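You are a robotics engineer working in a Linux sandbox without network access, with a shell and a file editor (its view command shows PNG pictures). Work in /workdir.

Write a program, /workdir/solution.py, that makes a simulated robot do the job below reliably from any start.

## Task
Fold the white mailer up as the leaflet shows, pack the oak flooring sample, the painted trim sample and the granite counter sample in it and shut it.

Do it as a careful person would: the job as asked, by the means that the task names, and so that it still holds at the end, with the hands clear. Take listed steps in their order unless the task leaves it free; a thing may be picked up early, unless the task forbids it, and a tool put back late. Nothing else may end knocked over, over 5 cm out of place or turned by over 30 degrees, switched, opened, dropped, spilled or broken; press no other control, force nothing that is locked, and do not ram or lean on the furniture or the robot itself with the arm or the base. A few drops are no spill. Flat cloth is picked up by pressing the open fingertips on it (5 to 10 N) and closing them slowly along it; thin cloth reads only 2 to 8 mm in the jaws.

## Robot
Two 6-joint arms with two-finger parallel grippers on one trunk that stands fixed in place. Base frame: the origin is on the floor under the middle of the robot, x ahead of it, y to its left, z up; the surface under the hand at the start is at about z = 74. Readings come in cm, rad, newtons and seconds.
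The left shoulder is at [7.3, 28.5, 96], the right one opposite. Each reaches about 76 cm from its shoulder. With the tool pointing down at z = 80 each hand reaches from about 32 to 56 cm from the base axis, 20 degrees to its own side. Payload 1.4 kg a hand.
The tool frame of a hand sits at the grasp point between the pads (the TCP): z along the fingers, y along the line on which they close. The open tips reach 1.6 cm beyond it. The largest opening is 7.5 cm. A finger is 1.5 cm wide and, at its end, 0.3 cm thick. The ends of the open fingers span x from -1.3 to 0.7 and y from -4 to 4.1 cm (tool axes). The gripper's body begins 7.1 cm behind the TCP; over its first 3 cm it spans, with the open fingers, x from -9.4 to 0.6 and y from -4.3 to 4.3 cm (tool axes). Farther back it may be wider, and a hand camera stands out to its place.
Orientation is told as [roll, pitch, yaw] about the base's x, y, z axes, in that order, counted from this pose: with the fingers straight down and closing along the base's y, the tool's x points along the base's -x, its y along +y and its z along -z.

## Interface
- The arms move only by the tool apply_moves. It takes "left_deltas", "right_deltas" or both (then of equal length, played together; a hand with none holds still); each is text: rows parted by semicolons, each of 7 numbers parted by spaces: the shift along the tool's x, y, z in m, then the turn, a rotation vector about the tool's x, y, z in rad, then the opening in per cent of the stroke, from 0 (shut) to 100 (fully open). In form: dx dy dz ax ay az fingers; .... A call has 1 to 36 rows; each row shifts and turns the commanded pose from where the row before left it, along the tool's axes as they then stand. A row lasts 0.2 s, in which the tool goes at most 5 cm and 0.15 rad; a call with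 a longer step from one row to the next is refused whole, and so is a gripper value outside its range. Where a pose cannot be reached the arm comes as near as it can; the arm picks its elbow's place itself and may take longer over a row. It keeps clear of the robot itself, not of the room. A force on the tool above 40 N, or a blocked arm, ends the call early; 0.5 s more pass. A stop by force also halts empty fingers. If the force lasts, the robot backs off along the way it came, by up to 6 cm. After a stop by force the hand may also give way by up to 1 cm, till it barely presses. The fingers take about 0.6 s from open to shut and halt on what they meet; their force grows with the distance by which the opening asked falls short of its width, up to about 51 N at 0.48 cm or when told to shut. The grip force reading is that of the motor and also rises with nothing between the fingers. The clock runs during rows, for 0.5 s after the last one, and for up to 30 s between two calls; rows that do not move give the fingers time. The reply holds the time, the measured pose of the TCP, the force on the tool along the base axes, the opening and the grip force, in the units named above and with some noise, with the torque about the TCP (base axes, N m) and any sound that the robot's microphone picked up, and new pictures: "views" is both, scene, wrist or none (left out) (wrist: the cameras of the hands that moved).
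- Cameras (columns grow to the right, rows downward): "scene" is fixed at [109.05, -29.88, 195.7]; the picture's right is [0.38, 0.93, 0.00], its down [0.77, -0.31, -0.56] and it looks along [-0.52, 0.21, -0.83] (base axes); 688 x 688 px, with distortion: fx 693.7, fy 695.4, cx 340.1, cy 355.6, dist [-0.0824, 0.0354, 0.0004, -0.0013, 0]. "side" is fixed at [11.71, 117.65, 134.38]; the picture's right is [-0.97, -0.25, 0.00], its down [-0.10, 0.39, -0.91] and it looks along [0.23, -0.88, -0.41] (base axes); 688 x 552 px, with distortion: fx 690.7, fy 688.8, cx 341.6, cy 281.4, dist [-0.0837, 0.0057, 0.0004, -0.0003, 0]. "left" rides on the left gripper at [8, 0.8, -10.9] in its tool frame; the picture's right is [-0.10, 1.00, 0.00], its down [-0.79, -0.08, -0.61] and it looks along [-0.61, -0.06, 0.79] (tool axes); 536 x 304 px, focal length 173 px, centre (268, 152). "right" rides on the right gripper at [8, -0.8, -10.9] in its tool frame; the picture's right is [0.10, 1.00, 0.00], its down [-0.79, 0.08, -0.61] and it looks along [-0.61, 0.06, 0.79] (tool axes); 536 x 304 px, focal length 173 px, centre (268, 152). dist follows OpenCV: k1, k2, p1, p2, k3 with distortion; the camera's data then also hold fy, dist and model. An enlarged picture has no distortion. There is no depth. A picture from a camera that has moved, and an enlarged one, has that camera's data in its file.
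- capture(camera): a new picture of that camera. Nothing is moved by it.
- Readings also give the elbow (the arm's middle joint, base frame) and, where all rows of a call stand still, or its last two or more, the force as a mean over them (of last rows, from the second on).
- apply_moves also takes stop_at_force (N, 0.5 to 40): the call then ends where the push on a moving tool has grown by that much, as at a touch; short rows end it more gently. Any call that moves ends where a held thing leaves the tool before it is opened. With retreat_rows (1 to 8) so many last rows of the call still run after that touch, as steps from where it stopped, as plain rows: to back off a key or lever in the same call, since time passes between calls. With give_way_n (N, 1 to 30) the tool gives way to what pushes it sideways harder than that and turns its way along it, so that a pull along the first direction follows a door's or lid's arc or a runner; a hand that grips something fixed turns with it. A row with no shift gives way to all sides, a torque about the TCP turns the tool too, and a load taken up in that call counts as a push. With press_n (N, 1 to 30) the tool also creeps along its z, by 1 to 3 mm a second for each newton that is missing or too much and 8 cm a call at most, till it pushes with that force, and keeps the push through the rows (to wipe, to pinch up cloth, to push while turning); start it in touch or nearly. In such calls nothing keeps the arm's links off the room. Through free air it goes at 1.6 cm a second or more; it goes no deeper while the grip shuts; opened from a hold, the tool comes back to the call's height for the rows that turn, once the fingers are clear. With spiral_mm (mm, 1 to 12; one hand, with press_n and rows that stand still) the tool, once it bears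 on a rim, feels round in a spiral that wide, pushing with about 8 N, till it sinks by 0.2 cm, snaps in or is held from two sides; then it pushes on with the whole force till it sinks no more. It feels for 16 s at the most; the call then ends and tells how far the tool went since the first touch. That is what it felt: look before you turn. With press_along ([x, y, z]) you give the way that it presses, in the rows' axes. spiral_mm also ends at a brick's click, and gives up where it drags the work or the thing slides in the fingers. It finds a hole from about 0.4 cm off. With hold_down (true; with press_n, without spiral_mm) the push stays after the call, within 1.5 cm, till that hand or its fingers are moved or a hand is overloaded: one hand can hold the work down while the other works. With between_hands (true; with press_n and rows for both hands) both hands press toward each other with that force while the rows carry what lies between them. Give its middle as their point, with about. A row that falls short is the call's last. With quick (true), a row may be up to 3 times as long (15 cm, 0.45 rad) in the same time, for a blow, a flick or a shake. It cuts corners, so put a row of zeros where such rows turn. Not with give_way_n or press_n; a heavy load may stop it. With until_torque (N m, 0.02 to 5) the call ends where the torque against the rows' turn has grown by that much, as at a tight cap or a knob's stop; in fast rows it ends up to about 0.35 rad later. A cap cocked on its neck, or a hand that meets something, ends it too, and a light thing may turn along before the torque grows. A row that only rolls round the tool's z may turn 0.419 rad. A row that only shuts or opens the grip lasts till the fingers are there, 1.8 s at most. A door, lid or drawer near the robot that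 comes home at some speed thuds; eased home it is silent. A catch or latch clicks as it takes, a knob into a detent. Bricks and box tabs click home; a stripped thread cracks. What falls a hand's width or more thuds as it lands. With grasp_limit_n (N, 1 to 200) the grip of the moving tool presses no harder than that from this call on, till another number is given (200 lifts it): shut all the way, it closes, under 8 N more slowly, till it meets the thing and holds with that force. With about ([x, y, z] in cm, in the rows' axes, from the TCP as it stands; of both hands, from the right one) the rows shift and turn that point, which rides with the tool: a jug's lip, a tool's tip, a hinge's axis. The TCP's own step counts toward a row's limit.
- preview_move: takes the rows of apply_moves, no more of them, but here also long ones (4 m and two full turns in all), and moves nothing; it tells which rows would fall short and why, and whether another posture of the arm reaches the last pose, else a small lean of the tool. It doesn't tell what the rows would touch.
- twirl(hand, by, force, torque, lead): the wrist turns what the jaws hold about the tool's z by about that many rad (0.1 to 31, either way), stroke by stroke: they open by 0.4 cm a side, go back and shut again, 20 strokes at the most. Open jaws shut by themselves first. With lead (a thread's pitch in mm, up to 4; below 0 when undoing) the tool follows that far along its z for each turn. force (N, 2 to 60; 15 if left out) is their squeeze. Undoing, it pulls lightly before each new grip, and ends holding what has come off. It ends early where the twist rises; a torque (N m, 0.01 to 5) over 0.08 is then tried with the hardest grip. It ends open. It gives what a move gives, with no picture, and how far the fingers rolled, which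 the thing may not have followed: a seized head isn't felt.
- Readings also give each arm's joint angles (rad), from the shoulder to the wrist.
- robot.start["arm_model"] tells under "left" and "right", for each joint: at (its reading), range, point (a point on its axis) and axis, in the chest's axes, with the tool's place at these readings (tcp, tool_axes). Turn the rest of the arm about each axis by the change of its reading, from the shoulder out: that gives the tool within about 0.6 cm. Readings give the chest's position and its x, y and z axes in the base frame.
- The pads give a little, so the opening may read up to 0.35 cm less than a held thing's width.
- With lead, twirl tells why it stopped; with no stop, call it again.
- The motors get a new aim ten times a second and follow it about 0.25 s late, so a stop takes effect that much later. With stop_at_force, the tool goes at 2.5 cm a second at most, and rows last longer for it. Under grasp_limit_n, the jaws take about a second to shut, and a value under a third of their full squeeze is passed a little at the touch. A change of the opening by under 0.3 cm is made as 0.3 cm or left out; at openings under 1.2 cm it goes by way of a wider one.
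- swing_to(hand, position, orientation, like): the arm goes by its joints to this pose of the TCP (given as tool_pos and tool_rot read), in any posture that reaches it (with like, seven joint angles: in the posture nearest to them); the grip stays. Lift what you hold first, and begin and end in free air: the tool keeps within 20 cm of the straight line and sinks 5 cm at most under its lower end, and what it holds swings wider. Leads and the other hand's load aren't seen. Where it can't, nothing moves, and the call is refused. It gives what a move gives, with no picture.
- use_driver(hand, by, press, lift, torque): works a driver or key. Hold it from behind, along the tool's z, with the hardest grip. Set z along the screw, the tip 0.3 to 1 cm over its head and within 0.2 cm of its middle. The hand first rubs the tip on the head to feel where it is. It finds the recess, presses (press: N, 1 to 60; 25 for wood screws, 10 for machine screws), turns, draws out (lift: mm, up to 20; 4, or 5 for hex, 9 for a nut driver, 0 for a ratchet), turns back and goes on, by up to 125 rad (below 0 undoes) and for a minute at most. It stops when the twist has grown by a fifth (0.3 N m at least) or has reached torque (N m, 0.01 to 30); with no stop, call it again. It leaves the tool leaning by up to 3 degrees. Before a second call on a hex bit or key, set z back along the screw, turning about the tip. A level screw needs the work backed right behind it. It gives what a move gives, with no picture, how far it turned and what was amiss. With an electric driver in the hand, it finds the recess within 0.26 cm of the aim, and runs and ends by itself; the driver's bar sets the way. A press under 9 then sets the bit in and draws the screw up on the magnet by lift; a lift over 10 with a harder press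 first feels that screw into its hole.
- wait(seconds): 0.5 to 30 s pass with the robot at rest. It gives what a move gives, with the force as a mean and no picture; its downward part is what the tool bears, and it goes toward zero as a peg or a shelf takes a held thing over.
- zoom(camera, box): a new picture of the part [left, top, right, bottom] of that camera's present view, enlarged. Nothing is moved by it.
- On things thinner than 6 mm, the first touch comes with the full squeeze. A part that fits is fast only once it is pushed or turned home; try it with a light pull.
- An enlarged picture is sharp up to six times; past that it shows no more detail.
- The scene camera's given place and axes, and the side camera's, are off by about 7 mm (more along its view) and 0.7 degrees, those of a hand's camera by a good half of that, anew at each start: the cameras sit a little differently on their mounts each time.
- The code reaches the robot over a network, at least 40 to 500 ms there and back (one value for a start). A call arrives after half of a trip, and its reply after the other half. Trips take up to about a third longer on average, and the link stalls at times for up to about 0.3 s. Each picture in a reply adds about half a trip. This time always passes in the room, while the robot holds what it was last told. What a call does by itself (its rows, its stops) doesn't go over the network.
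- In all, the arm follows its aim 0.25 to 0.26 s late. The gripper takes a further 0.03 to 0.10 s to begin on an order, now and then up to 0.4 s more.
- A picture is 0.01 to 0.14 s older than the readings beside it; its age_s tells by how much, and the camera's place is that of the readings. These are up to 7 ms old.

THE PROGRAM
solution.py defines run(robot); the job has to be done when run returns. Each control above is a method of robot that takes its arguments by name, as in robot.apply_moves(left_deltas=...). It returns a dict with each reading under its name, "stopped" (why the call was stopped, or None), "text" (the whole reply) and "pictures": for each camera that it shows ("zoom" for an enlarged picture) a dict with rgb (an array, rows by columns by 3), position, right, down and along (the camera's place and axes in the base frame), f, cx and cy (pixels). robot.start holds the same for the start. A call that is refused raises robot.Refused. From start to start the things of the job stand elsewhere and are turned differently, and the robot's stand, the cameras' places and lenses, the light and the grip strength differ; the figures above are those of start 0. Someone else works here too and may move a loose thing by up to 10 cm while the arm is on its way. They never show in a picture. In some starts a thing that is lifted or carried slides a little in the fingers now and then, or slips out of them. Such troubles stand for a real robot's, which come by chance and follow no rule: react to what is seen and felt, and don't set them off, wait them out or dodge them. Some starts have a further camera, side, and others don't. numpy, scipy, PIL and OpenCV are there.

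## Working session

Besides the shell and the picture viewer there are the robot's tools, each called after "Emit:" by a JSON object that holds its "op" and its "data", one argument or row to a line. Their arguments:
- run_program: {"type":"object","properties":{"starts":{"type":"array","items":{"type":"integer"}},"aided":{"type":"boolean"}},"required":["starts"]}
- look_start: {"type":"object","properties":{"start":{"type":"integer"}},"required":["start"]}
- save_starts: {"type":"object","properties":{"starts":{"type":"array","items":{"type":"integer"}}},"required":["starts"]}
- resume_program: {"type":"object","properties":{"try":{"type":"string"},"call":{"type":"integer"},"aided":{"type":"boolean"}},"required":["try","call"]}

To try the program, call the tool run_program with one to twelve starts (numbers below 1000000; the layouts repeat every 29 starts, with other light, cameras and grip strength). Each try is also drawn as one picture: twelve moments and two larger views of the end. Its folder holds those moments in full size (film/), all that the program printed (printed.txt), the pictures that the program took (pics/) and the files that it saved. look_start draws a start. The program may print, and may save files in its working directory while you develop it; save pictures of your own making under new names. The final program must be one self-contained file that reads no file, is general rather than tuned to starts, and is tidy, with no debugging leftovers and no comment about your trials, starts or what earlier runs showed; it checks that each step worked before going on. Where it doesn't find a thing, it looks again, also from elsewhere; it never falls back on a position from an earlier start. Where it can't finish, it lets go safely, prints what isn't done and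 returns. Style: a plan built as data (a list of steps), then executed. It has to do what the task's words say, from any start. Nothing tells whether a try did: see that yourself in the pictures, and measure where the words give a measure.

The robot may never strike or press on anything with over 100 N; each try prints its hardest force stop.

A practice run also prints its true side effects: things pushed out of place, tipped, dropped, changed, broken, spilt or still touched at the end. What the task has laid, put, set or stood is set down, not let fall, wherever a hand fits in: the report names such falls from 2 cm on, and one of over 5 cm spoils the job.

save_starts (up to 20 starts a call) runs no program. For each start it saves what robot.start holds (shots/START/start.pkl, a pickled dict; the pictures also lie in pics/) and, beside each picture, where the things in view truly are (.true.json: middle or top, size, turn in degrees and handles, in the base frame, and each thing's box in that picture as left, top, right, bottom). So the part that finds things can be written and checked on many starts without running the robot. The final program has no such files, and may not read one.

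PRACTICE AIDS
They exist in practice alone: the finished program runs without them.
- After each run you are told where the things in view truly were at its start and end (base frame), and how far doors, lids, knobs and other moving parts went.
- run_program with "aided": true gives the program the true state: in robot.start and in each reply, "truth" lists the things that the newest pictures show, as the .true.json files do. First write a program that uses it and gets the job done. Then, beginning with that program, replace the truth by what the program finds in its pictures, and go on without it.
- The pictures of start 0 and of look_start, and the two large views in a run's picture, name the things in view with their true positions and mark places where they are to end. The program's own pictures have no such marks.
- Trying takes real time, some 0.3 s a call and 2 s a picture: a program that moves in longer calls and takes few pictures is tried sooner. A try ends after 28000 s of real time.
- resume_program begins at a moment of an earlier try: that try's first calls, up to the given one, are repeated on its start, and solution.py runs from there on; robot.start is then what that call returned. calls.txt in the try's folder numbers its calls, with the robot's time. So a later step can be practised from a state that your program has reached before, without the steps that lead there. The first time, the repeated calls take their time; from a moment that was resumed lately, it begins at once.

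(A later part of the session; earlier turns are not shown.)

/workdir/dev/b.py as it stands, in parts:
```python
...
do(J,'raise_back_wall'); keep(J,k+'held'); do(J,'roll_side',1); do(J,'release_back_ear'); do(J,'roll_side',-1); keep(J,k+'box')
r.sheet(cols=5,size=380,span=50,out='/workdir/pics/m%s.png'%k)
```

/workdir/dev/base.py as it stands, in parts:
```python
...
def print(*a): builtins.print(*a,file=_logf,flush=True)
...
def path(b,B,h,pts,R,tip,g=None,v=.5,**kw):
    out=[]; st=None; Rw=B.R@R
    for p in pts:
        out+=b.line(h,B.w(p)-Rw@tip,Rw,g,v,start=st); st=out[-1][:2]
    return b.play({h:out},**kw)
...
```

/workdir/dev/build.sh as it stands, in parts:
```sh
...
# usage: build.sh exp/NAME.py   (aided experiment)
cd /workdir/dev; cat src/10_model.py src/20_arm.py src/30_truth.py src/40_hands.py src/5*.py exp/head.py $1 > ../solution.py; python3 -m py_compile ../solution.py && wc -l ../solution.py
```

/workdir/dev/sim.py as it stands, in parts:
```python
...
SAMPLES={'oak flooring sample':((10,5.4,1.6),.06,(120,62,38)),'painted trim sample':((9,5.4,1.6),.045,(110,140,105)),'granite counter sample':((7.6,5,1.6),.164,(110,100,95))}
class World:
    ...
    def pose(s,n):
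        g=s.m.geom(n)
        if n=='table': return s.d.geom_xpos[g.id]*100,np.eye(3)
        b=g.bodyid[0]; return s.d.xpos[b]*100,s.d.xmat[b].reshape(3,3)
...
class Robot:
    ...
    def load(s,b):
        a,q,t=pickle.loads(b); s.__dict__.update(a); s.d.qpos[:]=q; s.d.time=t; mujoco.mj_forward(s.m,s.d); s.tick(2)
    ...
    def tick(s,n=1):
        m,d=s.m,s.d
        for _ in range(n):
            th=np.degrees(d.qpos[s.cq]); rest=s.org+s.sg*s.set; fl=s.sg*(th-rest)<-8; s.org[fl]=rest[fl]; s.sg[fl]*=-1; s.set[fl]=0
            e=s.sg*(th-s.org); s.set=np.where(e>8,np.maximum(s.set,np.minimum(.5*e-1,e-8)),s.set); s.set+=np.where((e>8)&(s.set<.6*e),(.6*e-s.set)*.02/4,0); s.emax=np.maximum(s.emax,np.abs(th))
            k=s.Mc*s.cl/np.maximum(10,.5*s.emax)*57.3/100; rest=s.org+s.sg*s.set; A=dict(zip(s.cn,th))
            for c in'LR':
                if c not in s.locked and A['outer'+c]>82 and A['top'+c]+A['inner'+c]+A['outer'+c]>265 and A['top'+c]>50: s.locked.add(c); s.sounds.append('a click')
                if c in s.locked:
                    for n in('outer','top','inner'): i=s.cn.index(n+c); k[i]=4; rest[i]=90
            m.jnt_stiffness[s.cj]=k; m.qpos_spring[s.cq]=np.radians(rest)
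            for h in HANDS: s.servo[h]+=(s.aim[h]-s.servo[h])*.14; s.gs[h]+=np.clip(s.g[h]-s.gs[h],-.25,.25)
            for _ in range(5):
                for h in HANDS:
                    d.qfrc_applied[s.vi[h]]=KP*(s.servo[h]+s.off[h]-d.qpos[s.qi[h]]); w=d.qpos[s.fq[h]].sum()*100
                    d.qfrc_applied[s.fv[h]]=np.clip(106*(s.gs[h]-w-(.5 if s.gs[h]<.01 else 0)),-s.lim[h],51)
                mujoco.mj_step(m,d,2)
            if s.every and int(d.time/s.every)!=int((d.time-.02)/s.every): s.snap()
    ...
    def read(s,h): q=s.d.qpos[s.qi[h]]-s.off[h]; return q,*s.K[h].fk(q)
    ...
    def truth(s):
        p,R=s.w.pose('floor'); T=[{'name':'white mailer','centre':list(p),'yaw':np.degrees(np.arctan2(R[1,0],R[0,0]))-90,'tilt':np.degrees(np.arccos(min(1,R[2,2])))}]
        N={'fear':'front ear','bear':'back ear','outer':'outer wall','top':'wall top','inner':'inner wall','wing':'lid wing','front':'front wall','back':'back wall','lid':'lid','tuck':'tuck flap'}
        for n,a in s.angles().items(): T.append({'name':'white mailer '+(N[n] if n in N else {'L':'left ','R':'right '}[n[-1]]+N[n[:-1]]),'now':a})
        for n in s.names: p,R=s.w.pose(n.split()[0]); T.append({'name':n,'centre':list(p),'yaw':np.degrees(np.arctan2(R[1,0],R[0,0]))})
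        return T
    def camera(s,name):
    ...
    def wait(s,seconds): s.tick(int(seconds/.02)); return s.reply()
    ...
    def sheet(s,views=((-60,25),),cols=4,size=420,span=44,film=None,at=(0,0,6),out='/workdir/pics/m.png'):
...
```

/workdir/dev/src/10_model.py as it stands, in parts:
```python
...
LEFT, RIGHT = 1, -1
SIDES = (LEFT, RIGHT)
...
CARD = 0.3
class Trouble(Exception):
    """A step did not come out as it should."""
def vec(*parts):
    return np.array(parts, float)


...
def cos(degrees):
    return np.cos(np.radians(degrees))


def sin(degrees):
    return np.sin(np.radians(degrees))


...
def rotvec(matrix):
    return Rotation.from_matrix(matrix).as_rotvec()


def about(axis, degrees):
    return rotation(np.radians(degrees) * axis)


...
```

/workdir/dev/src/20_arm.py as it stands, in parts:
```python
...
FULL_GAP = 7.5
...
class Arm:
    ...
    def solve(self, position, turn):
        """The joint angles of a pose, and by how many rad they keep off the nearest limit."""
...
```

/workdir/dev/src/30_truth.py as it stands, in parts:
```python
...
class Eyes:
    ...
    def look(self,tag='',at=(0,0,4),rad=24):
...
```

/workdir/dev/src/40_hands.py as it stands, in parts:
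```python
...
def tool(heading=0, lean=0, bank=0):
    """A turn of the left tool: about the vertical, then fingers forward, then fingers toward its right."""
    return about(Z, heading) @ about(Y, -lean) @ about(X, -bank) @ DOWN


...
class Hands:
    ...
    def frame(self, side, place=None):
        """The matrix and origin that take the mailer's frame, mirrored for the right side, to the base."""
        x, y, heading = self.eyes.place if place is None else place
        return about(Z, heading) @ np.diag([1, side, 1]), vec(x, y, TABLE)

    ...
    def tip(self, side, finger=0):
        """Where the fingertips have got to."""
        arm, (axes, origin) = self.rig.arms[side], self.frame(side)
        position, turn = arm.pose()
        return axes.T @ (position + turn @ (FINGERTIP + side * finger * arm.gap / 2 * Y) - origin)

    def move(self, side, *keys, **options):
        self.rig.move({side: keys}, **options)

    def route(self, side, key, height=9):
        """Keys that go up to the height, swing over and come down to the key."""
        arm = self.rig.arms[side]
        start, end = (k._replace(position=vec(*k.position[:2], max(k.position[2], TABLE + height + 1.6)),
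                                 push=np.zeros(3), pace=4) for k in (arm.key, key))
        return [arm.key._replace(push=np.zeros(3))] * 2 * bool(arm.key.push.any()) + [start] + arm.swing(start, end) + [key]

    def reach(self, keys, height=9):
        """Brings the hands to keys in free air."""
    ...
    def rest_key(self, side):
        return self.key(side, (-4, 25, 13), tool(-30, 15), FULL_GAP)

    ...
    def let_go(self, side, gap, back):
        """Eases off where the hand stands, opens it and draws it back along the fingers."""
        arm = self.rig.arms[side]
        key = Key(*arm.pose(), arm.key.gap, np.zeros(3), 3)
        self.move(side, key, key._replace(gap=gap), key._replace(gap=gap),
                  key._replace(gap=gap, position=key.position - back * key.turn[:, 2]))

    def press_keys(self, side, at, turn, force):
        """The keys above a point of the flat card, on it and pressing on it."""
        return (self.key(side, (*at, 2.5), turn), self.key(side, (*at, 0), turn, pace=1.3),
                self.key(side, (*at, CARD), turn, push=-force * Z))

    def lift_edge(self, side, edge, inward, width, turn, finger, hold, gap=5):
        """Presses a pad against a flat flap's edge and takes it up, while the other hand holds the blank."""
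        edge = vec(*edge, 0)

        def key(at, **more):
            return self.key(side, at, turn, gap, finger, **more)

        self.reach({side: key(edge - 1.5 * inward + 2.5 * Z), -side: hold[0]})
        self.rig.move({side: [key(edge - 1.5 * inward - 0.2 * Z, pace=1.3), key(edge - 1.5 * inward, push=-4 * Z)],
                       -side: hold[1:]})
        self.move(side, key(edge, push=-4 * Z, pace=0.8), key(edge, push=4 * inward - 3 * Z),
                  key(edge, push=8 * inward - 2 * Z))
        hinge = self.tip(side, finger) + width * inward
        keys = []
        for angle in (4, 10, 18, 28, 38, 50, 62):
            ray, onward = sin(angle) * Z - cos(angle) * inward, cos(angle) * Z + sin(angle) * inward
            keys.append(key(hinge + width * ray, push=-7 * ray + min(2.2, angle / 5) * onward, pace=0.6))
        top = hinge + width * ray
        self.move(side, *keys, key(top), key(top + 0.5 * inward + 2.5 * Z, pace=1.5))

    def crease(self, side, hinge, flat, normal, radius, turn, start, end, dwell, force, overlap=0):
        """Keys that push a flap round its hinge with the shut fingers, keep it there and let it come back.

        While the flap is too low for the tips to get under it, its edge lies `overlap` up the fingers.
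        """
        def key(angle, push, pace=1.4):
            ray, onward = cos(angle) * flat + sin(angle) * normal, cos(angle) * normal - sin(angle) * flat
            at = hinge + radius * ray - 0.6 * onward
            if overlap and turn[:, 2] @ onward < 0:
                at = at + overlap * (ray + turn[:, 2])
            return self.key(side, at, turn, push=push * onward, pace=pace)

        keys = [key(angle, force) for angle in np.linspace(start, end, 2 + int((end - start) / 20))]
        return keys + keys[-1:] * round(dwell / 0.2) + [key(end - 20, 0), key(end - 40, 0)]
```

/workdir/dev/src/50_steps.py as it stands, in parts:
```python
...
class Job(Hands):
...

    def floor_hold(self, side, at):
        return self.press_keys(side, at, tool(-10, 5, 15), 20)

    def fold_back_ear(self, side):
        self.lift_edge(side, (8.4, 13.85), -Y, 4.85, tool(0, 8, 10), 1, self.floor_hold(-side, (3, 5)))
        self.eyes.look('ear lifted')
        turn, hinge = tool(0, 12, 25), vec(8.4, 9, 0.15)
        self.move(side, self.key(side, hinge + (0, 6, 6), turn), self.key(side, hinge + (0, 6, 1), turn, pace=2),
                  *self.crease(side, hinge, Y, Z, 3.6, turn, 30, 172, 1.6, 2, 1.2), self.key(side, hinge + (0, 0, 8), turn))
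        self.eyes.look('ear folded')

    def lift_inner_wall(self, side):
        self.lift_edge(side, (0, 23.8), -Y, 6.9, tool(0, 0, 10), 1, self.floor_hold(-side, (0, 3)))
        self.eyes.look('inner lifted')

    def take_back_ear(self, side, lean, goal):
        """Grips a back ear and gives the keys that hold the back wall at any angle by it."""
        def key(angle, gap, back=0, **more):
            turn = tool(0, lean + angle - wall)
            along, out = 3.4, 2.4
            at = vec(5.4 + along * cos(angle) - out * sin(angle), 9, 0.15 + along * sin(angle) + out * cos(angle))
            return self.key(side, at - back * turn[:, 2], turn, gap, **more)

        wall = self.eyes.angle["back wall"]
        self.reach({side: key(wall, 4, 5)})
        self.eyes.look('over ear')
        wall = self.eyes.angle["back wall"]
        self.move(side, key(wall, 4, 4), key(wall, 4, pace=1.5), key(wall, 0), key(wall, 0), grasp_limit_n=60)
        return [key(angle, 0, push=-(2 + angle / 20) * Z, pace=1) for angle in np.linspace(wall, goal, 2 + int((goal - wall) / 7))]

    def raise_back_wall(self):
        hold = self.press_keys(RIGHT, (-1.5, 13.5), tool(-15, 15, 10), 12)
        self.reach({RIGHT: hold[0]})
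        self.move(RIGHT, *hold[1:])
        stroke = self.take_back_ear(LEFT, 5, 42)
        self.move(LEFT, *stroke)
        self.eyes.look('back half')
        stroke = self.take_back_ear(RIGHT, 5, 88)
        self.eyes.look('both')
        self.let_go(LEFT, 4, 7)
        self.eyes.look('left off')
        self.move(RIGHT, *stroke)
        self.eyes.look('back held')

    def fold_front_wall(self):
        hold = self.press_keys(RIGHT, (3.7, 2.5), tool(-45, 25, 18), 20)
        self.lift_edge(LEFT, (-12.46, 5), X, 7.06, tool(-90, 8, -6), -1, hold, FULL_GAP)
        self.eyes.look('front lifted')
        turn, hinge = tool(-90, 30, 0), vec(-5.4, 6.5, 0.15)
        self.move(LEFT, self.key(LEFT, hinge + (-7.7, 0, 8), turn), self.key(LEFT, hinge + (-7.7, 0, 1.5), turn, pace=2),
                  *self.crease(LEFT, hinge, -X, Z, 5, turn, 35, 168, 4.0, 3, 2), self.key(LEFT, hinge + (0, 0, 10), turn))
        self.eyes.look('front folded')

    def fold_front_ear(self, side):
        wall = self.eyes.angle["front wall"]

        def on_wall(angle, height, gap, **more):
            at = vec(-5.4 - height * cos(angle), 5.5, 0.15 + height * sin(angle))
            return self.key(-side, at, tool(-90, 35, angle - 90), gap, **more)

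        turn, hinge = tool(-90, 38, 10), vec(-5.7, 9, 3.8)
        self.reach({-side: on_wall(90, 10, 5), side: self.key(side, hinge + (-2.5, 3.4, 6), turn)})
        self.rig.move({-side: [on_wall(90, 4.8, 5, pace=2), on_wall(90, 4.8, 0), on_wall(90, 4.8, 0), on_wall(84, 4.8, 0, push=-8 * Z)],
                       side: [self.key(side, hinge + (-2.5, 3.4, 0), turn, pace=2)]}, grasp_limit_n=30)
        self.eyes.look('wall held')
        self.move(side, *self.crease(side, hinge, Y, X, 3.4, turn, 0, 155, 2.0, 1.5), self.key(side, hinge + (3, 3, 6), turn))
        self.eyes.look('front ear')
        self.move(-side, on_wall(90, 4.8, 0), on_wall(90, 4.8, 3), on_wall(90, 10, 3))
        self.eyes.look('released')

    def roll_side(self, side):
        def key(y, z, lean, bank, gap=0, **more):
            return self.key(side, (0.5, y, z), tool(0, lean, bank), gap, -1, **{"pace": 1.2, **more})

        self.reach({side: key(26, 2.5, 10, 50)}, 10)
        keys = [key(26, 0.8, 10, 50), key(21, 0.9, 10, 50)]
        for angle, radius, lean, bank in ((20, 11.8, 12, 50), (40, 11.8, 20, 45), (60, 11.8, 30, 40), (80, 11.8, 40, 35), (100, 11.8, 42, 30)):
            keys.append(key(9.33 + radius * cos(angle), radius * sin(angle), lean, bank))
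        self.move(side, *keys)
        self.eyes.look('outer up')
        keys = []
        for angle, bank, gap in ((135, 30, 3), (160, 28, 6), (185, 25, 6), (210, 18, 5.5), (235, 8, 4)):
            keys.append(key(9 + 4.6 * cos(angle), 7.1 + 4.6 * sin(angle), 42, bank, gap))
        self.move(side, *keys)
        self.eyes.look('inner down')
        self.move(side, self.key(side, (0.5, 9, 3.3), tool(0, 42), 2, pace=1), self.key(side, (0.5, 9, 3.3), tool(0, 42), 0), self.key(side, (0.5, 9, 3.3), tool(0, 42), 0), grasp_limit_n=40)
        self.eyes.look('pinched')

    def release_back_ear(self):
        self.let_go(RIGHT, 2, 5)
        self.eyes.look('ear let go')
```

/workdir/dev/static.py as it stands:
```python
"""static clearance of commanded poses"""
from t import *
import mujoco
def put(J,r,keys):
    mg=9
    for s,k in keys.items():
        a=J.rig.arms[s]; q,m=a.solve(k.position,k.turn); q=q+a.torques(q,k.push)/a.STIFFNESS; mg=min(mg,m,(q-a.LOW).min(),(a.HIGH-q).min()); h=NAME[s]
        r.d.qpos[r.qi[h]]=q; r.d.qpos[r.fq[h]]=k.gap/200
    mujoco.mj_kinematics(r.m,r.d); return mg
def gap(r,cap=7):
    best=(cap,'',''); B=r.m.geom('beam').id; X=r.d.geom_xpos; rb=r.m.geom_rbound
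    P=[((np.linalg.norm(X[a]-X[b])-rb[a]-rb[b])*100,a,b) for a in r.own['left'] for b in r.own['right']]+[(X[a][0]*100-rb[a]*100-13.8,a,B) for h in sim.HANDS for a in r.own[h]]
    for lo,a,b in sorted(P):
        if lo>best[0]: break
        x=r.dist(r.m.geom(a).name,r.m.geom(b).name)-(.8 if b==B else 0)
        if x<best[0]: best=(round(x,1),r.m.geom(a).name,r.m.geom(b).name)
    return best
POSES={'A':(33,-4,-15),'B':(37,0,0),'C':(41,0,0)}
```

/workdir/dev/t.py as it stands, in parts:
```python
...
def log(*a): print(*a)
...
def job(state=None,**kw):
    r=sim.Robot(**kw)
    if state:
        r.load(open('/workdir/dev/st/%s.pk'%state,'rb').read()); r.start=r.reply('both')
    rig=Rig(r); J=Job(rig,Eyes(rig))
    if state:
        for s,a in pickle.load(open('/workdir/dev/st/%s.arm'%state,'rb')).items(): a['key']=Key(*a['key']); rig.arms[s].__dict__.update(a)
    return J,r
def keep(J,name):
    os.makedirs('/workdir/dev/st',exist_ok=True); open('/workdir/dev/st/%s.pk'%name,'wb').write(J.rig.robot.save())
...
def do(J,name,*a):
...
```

```bash
cd /workdir/dev; python3 - <<'P'
import re
h=open('src/40_hands.py').read()
a=h.index('    def press_keys'); b=h.index('    def crease')
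h=h[:a]+'''    def press_keys(self, side, at, turn, force):
        """The keys above a point of the flat card, on it and pressing on it."""
        return (self.key(side, (*at, 2.5), turn), self.key(side, (*at, 0), turn, pace=1.3),
                self.key(side, (*at, CARD), turn, push=-force * Z))

    def arrive(self, side, key, hold, height=9):
        """Brings one hand to a key in free air, and the other down on the blank unless it is there already."""
        held = self.rig.arms[-side].key
        if held.push.any() and np.linalg.norm(held.position - hold[-1].position) < 1.2:
            self.reach({side: key}, height)
        else:
            self.reach({side: key, -side: hold[0]}, height)
            self.move(-side, *hold[1:])

    def lift_edge(self, side, edge, inward, width, turn, finger, hold, gap, press, drag, top):
        """Presses a pad against a flat flap's edge and takes it up, while the other hand holds the blank."""
        edge = vec(*edge, 0)

        def key(at, **more):
            return self.key(side, at, turn, gap, finger, **more)

        self.arrive(side, key(edge - 1.5 * inward + 2.5 * Z), hold)
        self.move(side, key(edge - 1.5 * inward - 0.2 * Z, pace=1.3), key(edge - 1.5 * inward, push=-4 * Z),
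                  key(edge, push=-4 * Z, pace=0.8), *(key(edge, push=share * press * inward - 4 * Z) for share in (0.5, 1)))
        hinge = self.tip(side, finger) + width * inward
        log('      pre', np.round(self.tip(side, finger) - edge, 2), np.degrees(rotvec(self.frame(side)[0].T @ self.rig.arms[side].pose()[1] @ np.diag([1, side, 1]) @ turn.T)).round(0))
        keys = []
        for angle in (0, 0.5, 1, 2, 4, 7, 10, 18, 28, 38, 50, top):
            ray, onward = sin(angle) * Z - cos(angle) * inward, cos(angle) * Z + sin(angle) * inward
            push = (np.interp(angle, (0, 1, 2, 10), (-2, -0.5, 0, drag)) * onward
                    - np.interp(angle, (20, 60), (press, 3)) * ray)
            keys.append(key(hinge + width * ray, push=push, pace=0.5 if angle < 30 else 0.8))
        end = hinge + width * ray
        self.move(side, *keys, key(end), key(end + 0.5 * inward + 2.5 * Z, pace=1.5))

'''+h[b:]
open('src/40_hands.py','w').write(h)
s=open('src/50_steps.py').read()
a=s.index('    def floor_hold'); b=s.index('    def take_back_ear')
s=s[:a]+'''    def floor_hold(self, side, at):
        return self.press_keys(side, at, tool(-10, 5, 15), 20)

    def lift_back_ear(self, side, attempt=0):
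        self.lift_edge(side, (8.4 - 0.6 * attempt, 13.85), -Y, 4.85, tool(0, 0, 11 + 3 * attempt), 1,
                       self.floor_hold(-side, (4, 6)), 6, 8, 1.2, 62)
        self.eyes.look('ear lifted')

    def fold_back_ear(self, side):
        turn, hinge = tool(0, 12, 25), vec(8.4, 9, 0.15)
        self.arrive(side, self.key(side, hinge + (0, 6, 6), turn), self.floor_hold(-side, (4, 6)), 7)
        self.move(side, self.key(side, hinge + (0, 6, 1), turn, pace=2),
                  *self.crease(side, hinge, Y, Z, 3.6, turn, 30, 172, 1.6, 2, 1.2), self.key(side, hinge + (0, 0, 8), turn))
        self.eyes.look('ear folded')

    def lift_inner_wall(self, side, attempt=0):
        self.lift_edge(side, (2 - attempt, 23.8), -Y, 6.9, tool(0, 0, 11 + 3 * attempt), 1,
                       self.floor_hold(-side, (4, 6)), 6, 8, 1.2, 66)
        self.eyes.look('inner lifted')

'''+s[b:]
a=s.index('    def fold_front_wall'); b=s.index('    def fold_front_ear')
s=s[:a]+'''    def lift_front_wall(self, attempt=0):
        hold = self.press_keys(RIGHT, (4.3, -5), tool(-35, 12, 35), 20)
        self.lift_edge(LEFT, (-12.46, 5.5), X, 7.06, tool(-90, 0, -(12, 16, 10)[attempt % 3]), -1, hold, 4.5, (10, 8, 13)[attempt % 3], 2, 74)
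        self.eyes.look('front lifted')

    def fold_front_wall(self):
        turn, hinge = tool(-90, 30, 0), vec(-5.4, 6.5, 0.15)
        self.arrive(LEFT, self.key(LEFT, hinge + (-7.7, 0, 8), turn), self.press_keys(RIGHT, (3.7, 3.5), tool(-45, 25, 18), 20), 7)
        self.move(LEFT, self.key(LEFT, hinge + (-7.7, 0, 1.5), turn, pace=2),
                  *self.crease(LEFT, hinge, -X, Z, 5, turn, 35, 168, 4.0, 3, 2)[:-2])
        self.eyes.look('front over')
        self.move(LEFT, *self.crease(LEFT, hinge, -X, Z, 5, turn, 35, 168, 4.0, 3, 2)[-2:], self.key(LEFT, hinge + (0, 0, 10), turn))
        self.eyes.look('front folded')

'''+s[b:]
a=s.index("        self.move(side, self.key(side, (0.5, 9, 3.3), tool(0, 42), 2, pace=1)")
s=s[:a]+'''        self.move(side, self.key(side, (1, 9, 3.3), tool(0, 42), 2, pace=1), *[self.key(side, (1, 9, 3.3), tool(0, 42), 0)] * 3, grasp_limit_n=8)
        self.eyes.look('pinched')

    def seat_side(self, side):
        self.move(side, self.key(side, (1.5, 9, 1.6), tool(0, 42), 0, push=-12 * Z, pace=0.5), *[self.key(side, (1.5, 9, 1.6), tool(0, 42), 0, push=-14 * Z)] * 2)
        self.eyes.look('pushed')

    def release_back_ear(self):
        self.let_go(RIGHT, 2, 5)
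        self.eyes.look('ear let go')

    def release_side(self, side):
        self.let_go(side, 3, 8)
        self.eyes.look('side let go')

    def pack(self, name, layer):
        t = self.eyes.samples[name]; width = t['size'][1]
        side = LEFT if (about(Z, -self.eyes.place[2]) @ (vec(*t['centre']) - vec(*self.eyes.place[:2], 0)))[1] > 0 else RIGHT
        arm = self.rig.arms[side]

        def grip(place, lean, height, gap, **more):
            return self.key(side, (0, 0, 0.35 + 0.55 * sin(lean) + height), tool(-90, lean), gap, place=place, **more)

        def ease(place, lean):
            return min(0.25, *(arm.solve(*grip(place, lean, height, 0)[:2])[1] for height in (0, 5))) - lean / 1000

        place, lean = max(((vec(*t['centre'][:2], t['yaw'] + turn), lean) for turn in (90, -90) for lean in (25, 32, 40)), key=lambda c: ease(*c))
        log('     ', name, side, place, lean, ease(place, lean))
        if ease(place, lean) < 0:
            raise Trouble("out of reach")
        self.reach({side: grip(place, lean, 4, FULL_GAP), -side: self.rest_key(-side)}, 10)
        self.move(side, grip(place, lean, 0, FULL_GAP, pace=1.3), *[grip(place, lean, 0, 0)] * 3, grasp_limit_n=60)
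        self.eyes.look('gripped')
        floor = CARD + 1.6 * layer
        beside = self.key(side, (-1, 21, 11), tool(-90, lean))
        self.move(side, grip(place, lean, 3, 0, pace=1.5), *self.route(side, beside, 5)[1:], grip(None, lean, 10.5, 0))
        self.eyes.look('over box')
        self.move(side, grip(None, lean, floor + 1, 0, pace=1.8), grip(None, lean, floor, 0, pace=0.6), grip(None, lean, floor, 0, push=-3 * Z))
        self.eyes.look('set down')
        self.move(side, *[grip(None, lean, floor, width + 0.7)] * 4, grip(None, lean, 11, width + 0.7, pace=2), beside._replace(gap=width + 0.7))
        self.eyes.look('packed')

    def on_lid(self, tilt, bend, beyond, y):
        """A point on the tuck, or for `beyond` below 0 on the lid, with the lid tilted forward from upright."""
        angle = tilt + bend * (beyond > 0)
        return vec(5.4 - 10.39 * sin(tilt) - beyond * sin(angle), y, 7.21 + 10.39 * cos(tilt) + beyond * cos(angle))

    def fold_tuck(self):
        def key(tilt, bend, gap, y=5.6, **more):
            return self.key(LEFT, self.on_lid(tilt, bend, 3.6, y), about(Y, -tilt - bend) @ tool(-90, 76), gap, **more)

        tilt, bend = self.eyes.angle["back wall"] + self.eyes.angle["lid"] - 90, self.eyes.angle["tuck"]
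        self.reach({LEFT: key(tilt, bend, 5, 12), RIGHT: self.wing_key(RIGHT, -30, 9, 2.5)}, 12)
        self.move(LEFT, key(tilt, bend, 5, pace=2), *[key(tilt, bend, 0)] * 3, grasp_limit_n=60)
        self.eyes.look('tuck gripped')
        self.move(LEFT, *(key(-4, b, 0) for b in (*range(15, 136, 15), *[135] * 8)))
        self.eyes.look('tuck over')
        self.move(LEFT, *(key(0, b, 0) for b in (120, 105, 90, 80)))
        self.eyes.look('tuck held')

    def wing_key(self, side, angle, radius, gap, **more):
        """The key with the jaws' front finger at an angle round a wing's hinge."""
        return self.key(side, (5.4 - radius * sin(angle), 8.2 + radius * cos(angle), 12.4), tool(-90, 72), gap, -1, **more)

    def fold_wing(self, side):
        self.move(side, self.wing_key(side, -15, 8, 1), self.wing_key(side, -20, 4.2, 1),
                  *(self.wing_key(side, angle, radius, gap, pace=1.2) for angle, radius, gap in (
                      (10, 4.2, 0), (35, 4.2, 2), (60, 4.2, 5), (85, 4, 6), (110, 3.6, 6), (130, 3.4, 5))))
        self.eyes.look('wing swept')
        self.move(side, self.wing_key(side, 160, 3, 2.4, pace=1), *[self.wing_key(side, 174, 3, 0)] * 3, grasp_limit_n=15)
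        self.eyes.look('wing pinched')

    def release_tuck(self):
        self.let_go(LEFT, 4, 6)
        self.reach({LEFT: self.wing_key(LEFT, -30, 9, 2.5)}, 0)
        self.eyes.look('tuck let go')

    def release_wings(self):
        self.rig.wait(2)
        self.rig.move({side: [self.wing_key(side, 130, 3.4, 5, pace=1.5), self.wing_key(side, 90, 4, 6), self.wing_key(side, 30, 9, 6)] for side in SIDES})
        self.eyes.look('wings let go')

    def shut_lid(self):
        def straddle(tilt, bend, back=0, reach=3.4, **more):
            ends = self.on_lid(tilt, bend, -reach, 2), self.on_lid(tilt, bend, reach, 2)
            turn = about(Y, 90 - tilt - bend / 2) @ tool(-90, 10)
            return self.key(LEFT, sum(ends) / 2 - back * turn[:, 2], turn, np.linalg.norm(ends[0] - ends[1]) + 0.4, **more)

        def press(tilt, **more):
            return self.key(LEFT, self.on_lid(tilt, 0, -3.4, 2) + 0.2 * Z, tool(-90, 10, -(90 - tilt) - 8), FULL_GAP, 1, **more)

        tilt, bend = self.eyes.angle["back wall"] + self.eyes.angle["lid"] - 90, self.eyes.angle["tuck"]
        self.reach({LEFT: straddle(tilt, bend, 4), RIGHT: self.rest_key(RIGHT)}, 20)
        self.eyes.look('over lid')
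        self.move(LEFT, straddle(tilt, bend, pace=1.5), *(straddle(t, b, pace=1) for t, b in ((10, 85), (20, 100), (30, 110), (40, 116), (48, 118))))
        self.eyes.look('lid 48')
        self.move(LEFT, *(straddle(t, b, pace=0.8) for t, b in ((56, 118), (63, 118))))
        self.eyes.look('lid 63')
        self.move(LEFT, press(66, pace=1), press(74, pace=0.8), press(82, pace=0.8), press(90, pace=0.8), *[press(90, push=-7 * Z)] * 8)
        self.eyes.look('lid down')
        self.move(LEFT, press(90), self.key(LEFT, (-1, 4, 16), tool(-90, 10), FULL_GAP, pace=1.5))
        self.eyes.look('lid let go')
        self.rig.wait(3)
        self.eyes.look('end')
'''
open('src/50_steps.py','w').write(s)
t=open('sim.py').read()
t=t.replace("A['top'+c]>50","A['top'+c]>75").replace("'yaw':np.degrees(np.arctan2(R[1,0],R[0,0]))})\n        return T","'yaw':np.degrees(np.arctan2(R[1,0],R[0,0])),'size':SAMPLES[n][0]})\n        return T")
open('sim.py','w').write(t)
P
cat > a.py <<'E'
from t import *
k=sys.argv[1]; P={'A':((33,-4,-15),16),'B':((37,0,0),22),'C':((41,0,0),33)}[k]
S={'front':[('lift_front_wall',),('fold_front_wall',)],'fears':[('fold_front_ear',1),('fold_front_ear',-1)],
 'ears':[(n,s) for s in SIDES for n in('lift_back_ear','fold_back_ear','lift_inner_wall')],'held':[('raise_back_wall',)],
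 'box':[('roll_side',1),('seat_side',1),('release_back_ear',),('roll_side',-1),('seat_side',-1),('release_side',1),('release_side',-1)],
 'packed':[('pack',n,i) for i,n in enumerate(sim.SAMPLES)],'wings':[('fold_tuck',),('fold_wing',-1),('release_tuck',),('fold_wing',1),('release_wings',)],'shut':[('shut_lid',)]}
N=list(S); a,b=N.index(sys.argv[2]),N.index(sys.argv[-1])
J,r=job(k+N[a-1] if a else None,box=P[0],edge=P[1],err=float(os.environ.get('ERR',0)),seed=int(os.environ.get('SEED',0)))
for n in N[a:b+1]:
    if not all(do(J,*st) for st in S[n]): break
    if not os.environ.get('ERR'): keep(J,k+n)
r.sheet(views=(eval(os.environ.get('V','-60,25')),),cols=5,size=340,span=50,at=(0,0,9),out='/workdir/pics/m%s.png'%k)
E
time python3 a.py B front box 2>&1 | cut -c1-200
```

```text
      pre [0.02 0.07 0.06] [0. 0. 0.]
-1 front lifted t15 [37.2  0.  -0.4] tilt 0 fw=32
== lift_front_wall () 15s {'d': 1.7, 'a': 'lw2', 'b': 'beam', 't': 7.9} rblade>floor 23 lblade>table 20 lpad>front 9
-1 front over   t30 [37.3  0.  -0.8] tilt 0 fw=153 lfe=-2 rfe=-2
-1 front folded t32 [37.3  0.  -0.8] tilt 0 fw=88
== fold_front_wall () 17s {'d': 2.8, 'a': 'lrail', 'b': 'rrail', 't': 25.4} rblade>floor 24 lblade>front 12
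-1 wall held    t39 [37.8 -0.2 -3.9] tilt 0 fw=84
-1 front ear    t45 [38.  -0.5 -4.9] tilt 0 fw=84 lfe=86
-1 released     t47 [38.  -0.5 -4.8] tilt 0 fw=89 lfe=86
== fold_front_ear (1,) 15s {'d': 4.3, 'a': 'lnbase', 'b': 'rnbase', 't': 43.2} rblade>floor 24 rpad>front 32 lblade>fearL 5
-1 wall held    t52 [38.4 -0.3 -1.7] tilt 0 fw=84 lfe=86
-1 front ear    t58 [38.7 -0.  -0.6] tilt 0 fw=84 lfe=86 rfe=85
-1 released     t60 [38.7 -0.  -0.6] tilt 0 fw=89 lfe=86 rfe=85
== fold_front_ear (-1,) 13s {'d': 4.3, 'a': 'lpbase', 'b': 'rpbase', 't': 56.4} lpad>front 34 rblade>fearR 3
      pre [-0.12 -0.04  0.05] [ 1. -0. -0.]
-1 ear lifted   t74 [38.7 -0.1 -0.9] tilt 0 fw=89 lfe=86 lbe=29 rfe=85
== lift_back_ear (1,) 14s {'d': 7.1, 'a': 'lnbase', 'b': 'rrail', 't': 73.3} rblade>floor 23 lblade>table 11 lpad>bearL 9
-1 ear folded   t82 [38.7 -0.1 -0.9] tilt 0 fw=89 lfe=86 lbe=86 rfe=85
== fold_back_ear (1,) 8s {'d': 7.0, 'a': 'lrail', 'b': 'rrail', 't': 80.7} rblade>floor 24 lblade>bearL 5
      pre [ 0.   -0.02  0.06] [ 1. -0. -0.]
-1 inner lifted t92 [38.7 -0.2 -0.9] tilt 0 fw=89 lfe=86 lbe=86 lwt=9 liw=21 rfe=85
== lift_inner_wall (1,) 10s {'d': 17.1, 'a': 'lcam', 'b': 'beam', 't': 86.3} rblade>floor 24 lblade>table 7 lpad>innerL 8
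      pre [-0.07 -0.03  0.06] [ 1. -0. -0.]
-1 ear lifted   t105 [38.7 -0.1 -0.7] tilt 0 fw=89 lfe=86 lbe=86 lwt=9 liw=21 rfe=85 rbe=28
== lift_back_ear (-1,) 13s {'d': 5.1, 'a': 'lrail', 'b': 'rrail', 't': 94.5} rblade>floor 21 lblade>floor 23 rblade>table 5 rpad>bearR 9
-1 ear folded   t114 [38.7 -0.1 -0.7] tilt 0 fw=89 lfe=86 lbe=86 lwt=9 liw=21 rfe=85 rbe=85
== fold_back_ear (-1,) 8s {'d': 7.0, 'a': 'lrail', 'b': 'rrail', 't': 111.5} lblade>floor 23 rblade>bearR 2
      pre [-0.01  0.    0.06] [ 1. -0. -0.]
-1 inner lifted t123 [38.7 -0.1 -0.7] tilt 0 fw=89 lfe=86 lbe=86 lwt=9 liw=21 rfe=85 rbe=85 rwt=9 riw=21
== lift_inner_wall (-1,) 10s {'d': 16.5, 'a': 'rcam', 'b': 'beam', 't': 119.6} lblade>floor 23 rblade>table 7 rpad>innerR 8
-1 over ear     t130 [38.7 -0.1 -0.7] tilt 0 fw=89 lfe=86 lbe=86 lwt=9 liw=21 rfe=85 rbe=85 rwt=9 riw=21
-1 back half    t135 [36.5  0.5 -1.8] tilt 0 fw=89 bw=39 lfe=86 lbe=91 lwt=9 liw=21 rfe=85 rbe=85 rwt=9 riw=21
-1 over ear     t138 [35.2  0.8 -2.5] tilt 2 fw=89 bw=36 lfe=86 lbe=92 lwt=9 liw=21 rfe=85 rbe=85 rwt=9 riw=21
-1 both         t141 [35.4  0.6 -1.6] tilt 1 fw=89 bw=37 lfe=86 lbe=91 lwt=9 liw=21 rfe=85 rbe=91 rwt=9 riw=21
-1 left off     t143 [35.4  0.5 -2. ] tilt 0 fw=89 bw=38 lfe=86 lbe=86 lwt=9 liw=21 rfe=85 rbe=91 rwt=9 riw=21
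-1 back held    t146 [35.1  0.7 -2.3] tilt 2 fw=89 bw=87 lid=-4 lfe=86 lbe=86 lwt=9 liw=21 rfe=85 rbe=90 rwt=9 riw=21
== raise_back_wall () 23s {'d': 6.8, 'a': 'rw3', 'b': 'beam', 't': 145.3} lblade>floor 23 rblade>outerR 21 lpad>bearL 75 lblade>bearL 21 lblade>back 59 rpad>bearR 79
-1 outer up     t157 [35.1  0.8 -5.2] tilt 0 fw=91 bw=87 lid=-6 lfe=89 lbe=88 low=82 lwt=17 liw=35 rfe=81 rbe=88 rwt=9 riw=21
-1 inner down   t160 [35.4  0.8 -6.6] tilt 0 fw=91 bw=87 lid=-7 lfe=90 lbe=90 low=89 lwt=54 liw=83 rfe=79 rbe=86 rwt=9 riw=21
-1 pinched      t162 [35.3  0.9 -6.4] tilt 0 fw=91 bw=87 lid=-7 lfe=90 lbe=90 low=90 lwt=55 liw=122 rfe=79 rbe=87 rwt=9 riw=21
== roll_side (1,) 16s {'d': 4.1, 'a': 'rw3', 'b': 'beam', 't': 157.7} lbase>tuck 1 rpad>bearR 59 rblade>fearR 17 lweb>wingL 2 rbase>fearR 14 lblade>innerL 3 rrail>fearR 27 lpad>innerL 7 lpad>outerL 13
-1 pushed       t164 [35.3  0.9 -6.5] tilt 0 fw=91 bw=87 lid=-7 lfe=90 lbe=90 low=90 lwt=71 liw=109 rfe=79 rbe=86 rwt=9 riw=21
== seat_side (1,) 2s {'d': 4.1, 'a': 'rw3', 'b': 'beam', 't': 162.6} lpad>outerL 26 lpad>innerL 15 rrail>fearR 10 rpad>bearR 35 lrail>topL 10
-1 ear let go   t167 [35.3  0.9 -6.5] tilt 0 fw=91 bw=83 lid=-7 lfe=90 lbe=90 low=90 lwt=73 liw=108 rfe=85 rbe=86 rwt=9 riw=21
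== release_back_ear () 2s {'d': 3.0, 'a': 'rw2', 'b': 'beam', 't': 165.8} lrail>topL 20 lpad>outerL 11 lpad>innerL 6 rrail>fearR 7 rpad>bearR 35
-1 outer up     t178 [35.3  0.8 -6.3] tilt 0 fw=91 bw=83 lid=-7 lfe=90 lbe=89 low=89 lwt=80 liw=94 rfe=89 rbe=88 row=83 rwt=16 riw=34
-1 inner down   t181 [36.2  1.1 -2.7] tilt 0 fw=91 bw=83 lid=-7 lfe=90 lbe=89 low=89 lwt=80 liw=92 rfe=90 rbe=90 row=90 rwt=34 riw=57
-1 pinched      t184 [36.4  1.2 -2. ] tilt 0 fw=91 bw=83 lid=-7 lfe=90 lbe=89 low=89 lwt=80 liw=91 rfe=90 rbe=90 row=90 rwt=33 riw=78
== roll_side (-1,) 17s {'d': 1.1, 'a': 'rw2', 'b': 'beam', 't': 167.0} lrail>topL 36 lpad>outerL 15 lpad>innerL 11 rblade>innerR 2 rpad>innerR 8 rpad>topR 18 rpad>outerR 20
TROUBLE force right 46 []
== seat_side (-1,) 1s {'d': 8.3, 'a': 'rw2', 'b': 'beam', 't': 183.9} lrail>topL 29 lpad>outerL 15 lpad>innerL 4 rpad>innerR 4 rpad>outerR 36 rpad>topR 12
real	0m29.305s
user	0m29.097s
sys	0m0.215s
```

View /workdir/pics/mB.png

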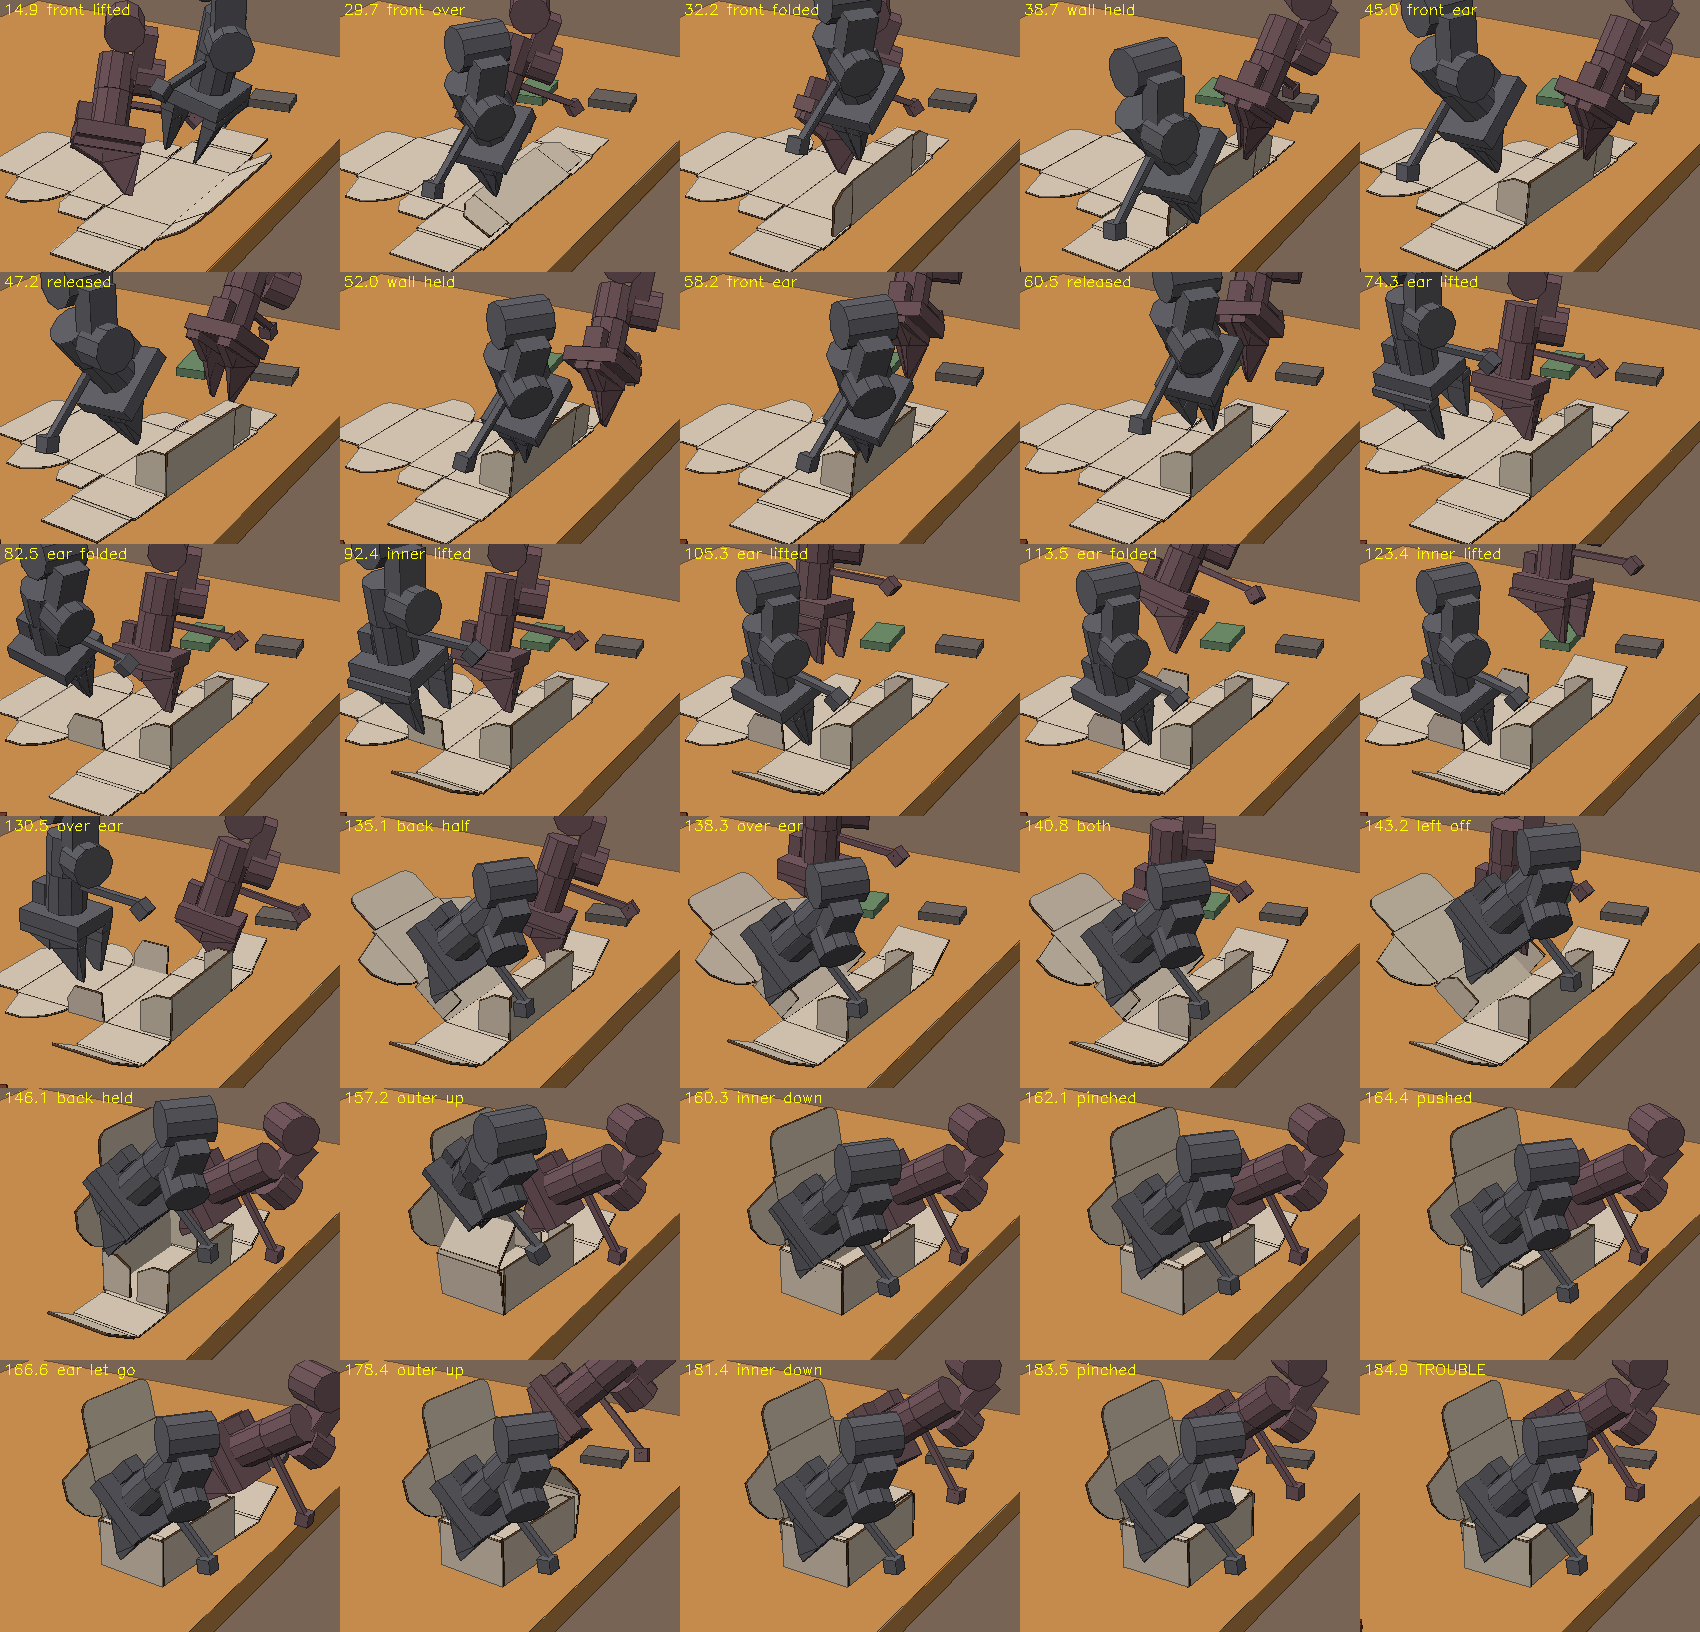

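```bash
cd /workdir; cat > /tmp/s2.py <<'E'
import sys; sys.path.insert(0,'/workdir/dev')
from static import *
J,r=job()
for pl in ((33,-4,-15),(34,-6,-20),(35,-4,-25),(37,0,0),(39,0,0)):
  J.eyes.place=vec(*pl)
  for yp in (7.5,4,-4):
    o=[]
    for bank,g in ((5,7.5),(8,7.5),(8,6),(12,6),(12,7.5)):
        hold=J.key(RIGHT,(4.3,-(yp-.5),CARD),tool(-35,12,35),push=-22*Z); a=40
        k0=J.key(LEFT,(-13.6,yp,0),tool(-90,0,-bank),g,-1,push=-4*Z)
        k=J.key(LEFT,(-5.4-7.06*cos(a),yp,7.06*sin(a)),tool(-90,0,-bank),g,-1,push=6.5*vec(cos(a),0,-sin(a))+2*vec(sin(a),0,cos(a)))
        a=74; k2=J.key(LEFT,(-5.4-7.06*cos(a),yp,7.06*sin(a)),tool(-90,0,-bank),g,-1,push=3*vec(cos(a),0,-sin(a))+2*vec(sin(a),0,cos(a)))
        m=put(J,r,{LEFT:k0,RIGHT:hold}); g0=gap(r); m=min(m,put(J,r,{LEFT:k,RIGHT:hold})); g1=gap(r); put(J,r,{LEFT:k2,RIGHT:hold}); g2=gap(r)
        o.append('%.1f/%.1f/%.1f'%(g0[0],g1[0],g2[0]))
    print(pl,yp,o,g0[1:],g2[1:],'%.2f'%m)
E
python3 /tmp/s2.py
```

```text
(33, -4, -15) 7.5 ['2.6/4.0/2.2', '1.8/4.4/2.5', '1.2/5.9/3.8', '0.1/4.9/4.3', '0.7/4.9/3.0'] ('lw2', 'beam') ('lpbase', 'rw1') 0.82
(33, -4, -15) 4 ['2.1/3.9/2.3', '1.2/4.5/2.5', '0.6/5.2/4.0', '-0.5/4.4/4.5', '0.1/5.0/3.0'] ('lw2', 'beam') ('lpbase', 'rw1') 0.95
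(33, -4, -15) -4 ['0.7/2.1/1.5', '-0.1/2.5/1.9', '-0.7/3.6/2.5', '-0.8/3.4/3.0', '-0.8/3.2/2.5'] ('lw2', 'beam') ('lpbase', 'rw2') 0.82
(34, -6, -20) 7.5 ['4.1/4.1/2.4', '3.2/4.4/2.7', '2.6/5.9/4.0', '1.5/6.3/4.4', '2.1/4.9/3.1'] ('lw2', 'beam') ('lpbase', 'rw1') 0.89
(34, -6, -20) 4 ['3.2/4.0/2.4', '2.4/4.6/2.7', '1.8/5.4/4.0', '0.7/5.5/4.6', '1.3/5.2/3.1'] ('lw2', 'beam') ('lpbase', 'rw1') 0.96
(34, -6, -20) -4 ['1.3/2.3/1.6', '0.5/2.7/2.0', '-0.2/3.7/2.7', '-0.8/3.8/3.2', '-0.6/3.3/2.6'] ('lw2', 'beam') ('lpbase', 'rw2') 0.81
(35, -4, -25) 7.5 ['5.3/4.2/2.9', '4.5/4.5/3.2', '3.8/5.9/4.4', '2.8/6.4/4.9', '3.4/5.1/3.7'] ('lw2', 'beam') ('lpbase', 'rw1') 0.81
(35, -4, -25) 4 ['4.2/4.3/2.7', '3.4/4.7/3.0', '2.8/6.0/4.3', '1.7/6.4/4.7', '2.3/5.1/3.4'] ('lw2', 'beam') ('lpbase', 'rw1') 0.90
(35, -4, -25) -4 ['1.7/3.5/2.6', '0.9/3.9/3.1', '0.3/4.8/3.9', '-0.7/4.1/4.5', '-0.1/4.5/3.7'] ('lw2', 'beam') ('lpbase', 'rw3') 0.90
(37, 0, 0) 7.5 ['5.1/3.3/2.0', '4.2/3.8/2.3', '3.5/5.2/3.4', '2.4/5.9/3.9', '3.0/4.5/2.8'] ('lw2', 'beam') ('lpbase', 'rw3') 0.37
(37, 0, 0) 4 ['5.3/3.2/1.6', '4.4/3.7/1.9', '3.8/4.7/3.2', '2.6/5.4/3.8', '3.3/4.4/2.5'] ('lw2', 'beam') ('lpbase', 'rw3') 0.53
(37, 0, 0) -4 ['5.8/1.3/1.4', '4.9/2.0/1.8', '4.2/3.2/2.4', '3.1/3.9/3.1', '3.8/2.8/2.4'] ('lw2', 'beam') ('lpbase', 'rw3') 0.75
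(39, 0, 0) 7.5 ['6.6/3.3/1.9', '6.0/3.8/2.2', '5.3/5.2/3.4', '4.1/5.8/3.8', '4.8/4.5/2.6'] ('lw2', 'beam') ('lpbase', 'rfore') 0.20
(39, 0, 0) 4 ['6.5/3.2/1.5', '6.2/3.7/1.9', '5.5/4.9/3.2', '4.4/5.7/3.8', '5.0/4.4/2.4'] ('lw2', 'beam') ('lpbase', 'rw3') 0.35
(39, 0, 0) -4 ['6.2/1.6/1.4', '6.6/2.2/1.9', '6.0/3.3/2.7', '4.9/4.1/3.3', '5.5/3.1/2.5'] ('lw2', 'beam') ('lpbase', 'rw3') 0.62
```

```bash
cd /workdir; python3 - <<'P'
import pickle
D=pickle.load(open('runs/009_start3/prev.pkl','rb')); print(type(D),len(D))
seen=set()
for d in D:
    t=str(d[-1])[:400] if not isinstance(d,dict) else str(d)[:400]
    k=''.join(c for c in t if c.isalpha())[:90]
    if k not in seen and len(seen)<5: seen.add(k); print(str(d)[:700]); print()
P
```

```text
<class 'list'> 110
('right', [(array([ 36., -16.,  84.]), array([[-0.93259876,  0.33436911,  0.13585597],
       [ 0.34829584,  0.93246236,  0.0959373 ],
       [-0.09460211,  0.13678908, -0.98607261]]), 100.0), (array([ 36., -16.,  84.]), array([[-0.74042882,  0.60503522,  0.29274143],
       [ 0.65866889,  0.7399035 ,  0.136741  ],
       [-0.13386729,  0.29406665, -0.94636375]]), 100.0), (array([ 25.15      , -18.16075212,  82.19460413]), array([[-0.74042882,  0.60503522,  0.29274143],
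       [ 0.65866889,  0.7399035 ,  0.136741  ],
       [-0.13386729,  0.29406665, -0.94636375]]), 100.0), (array([ 24.53939394, -18.28235289,  82.09300176]), array([[-0.74042882,  0.60503522,  0.29274143],
       [ 0.65866889
```

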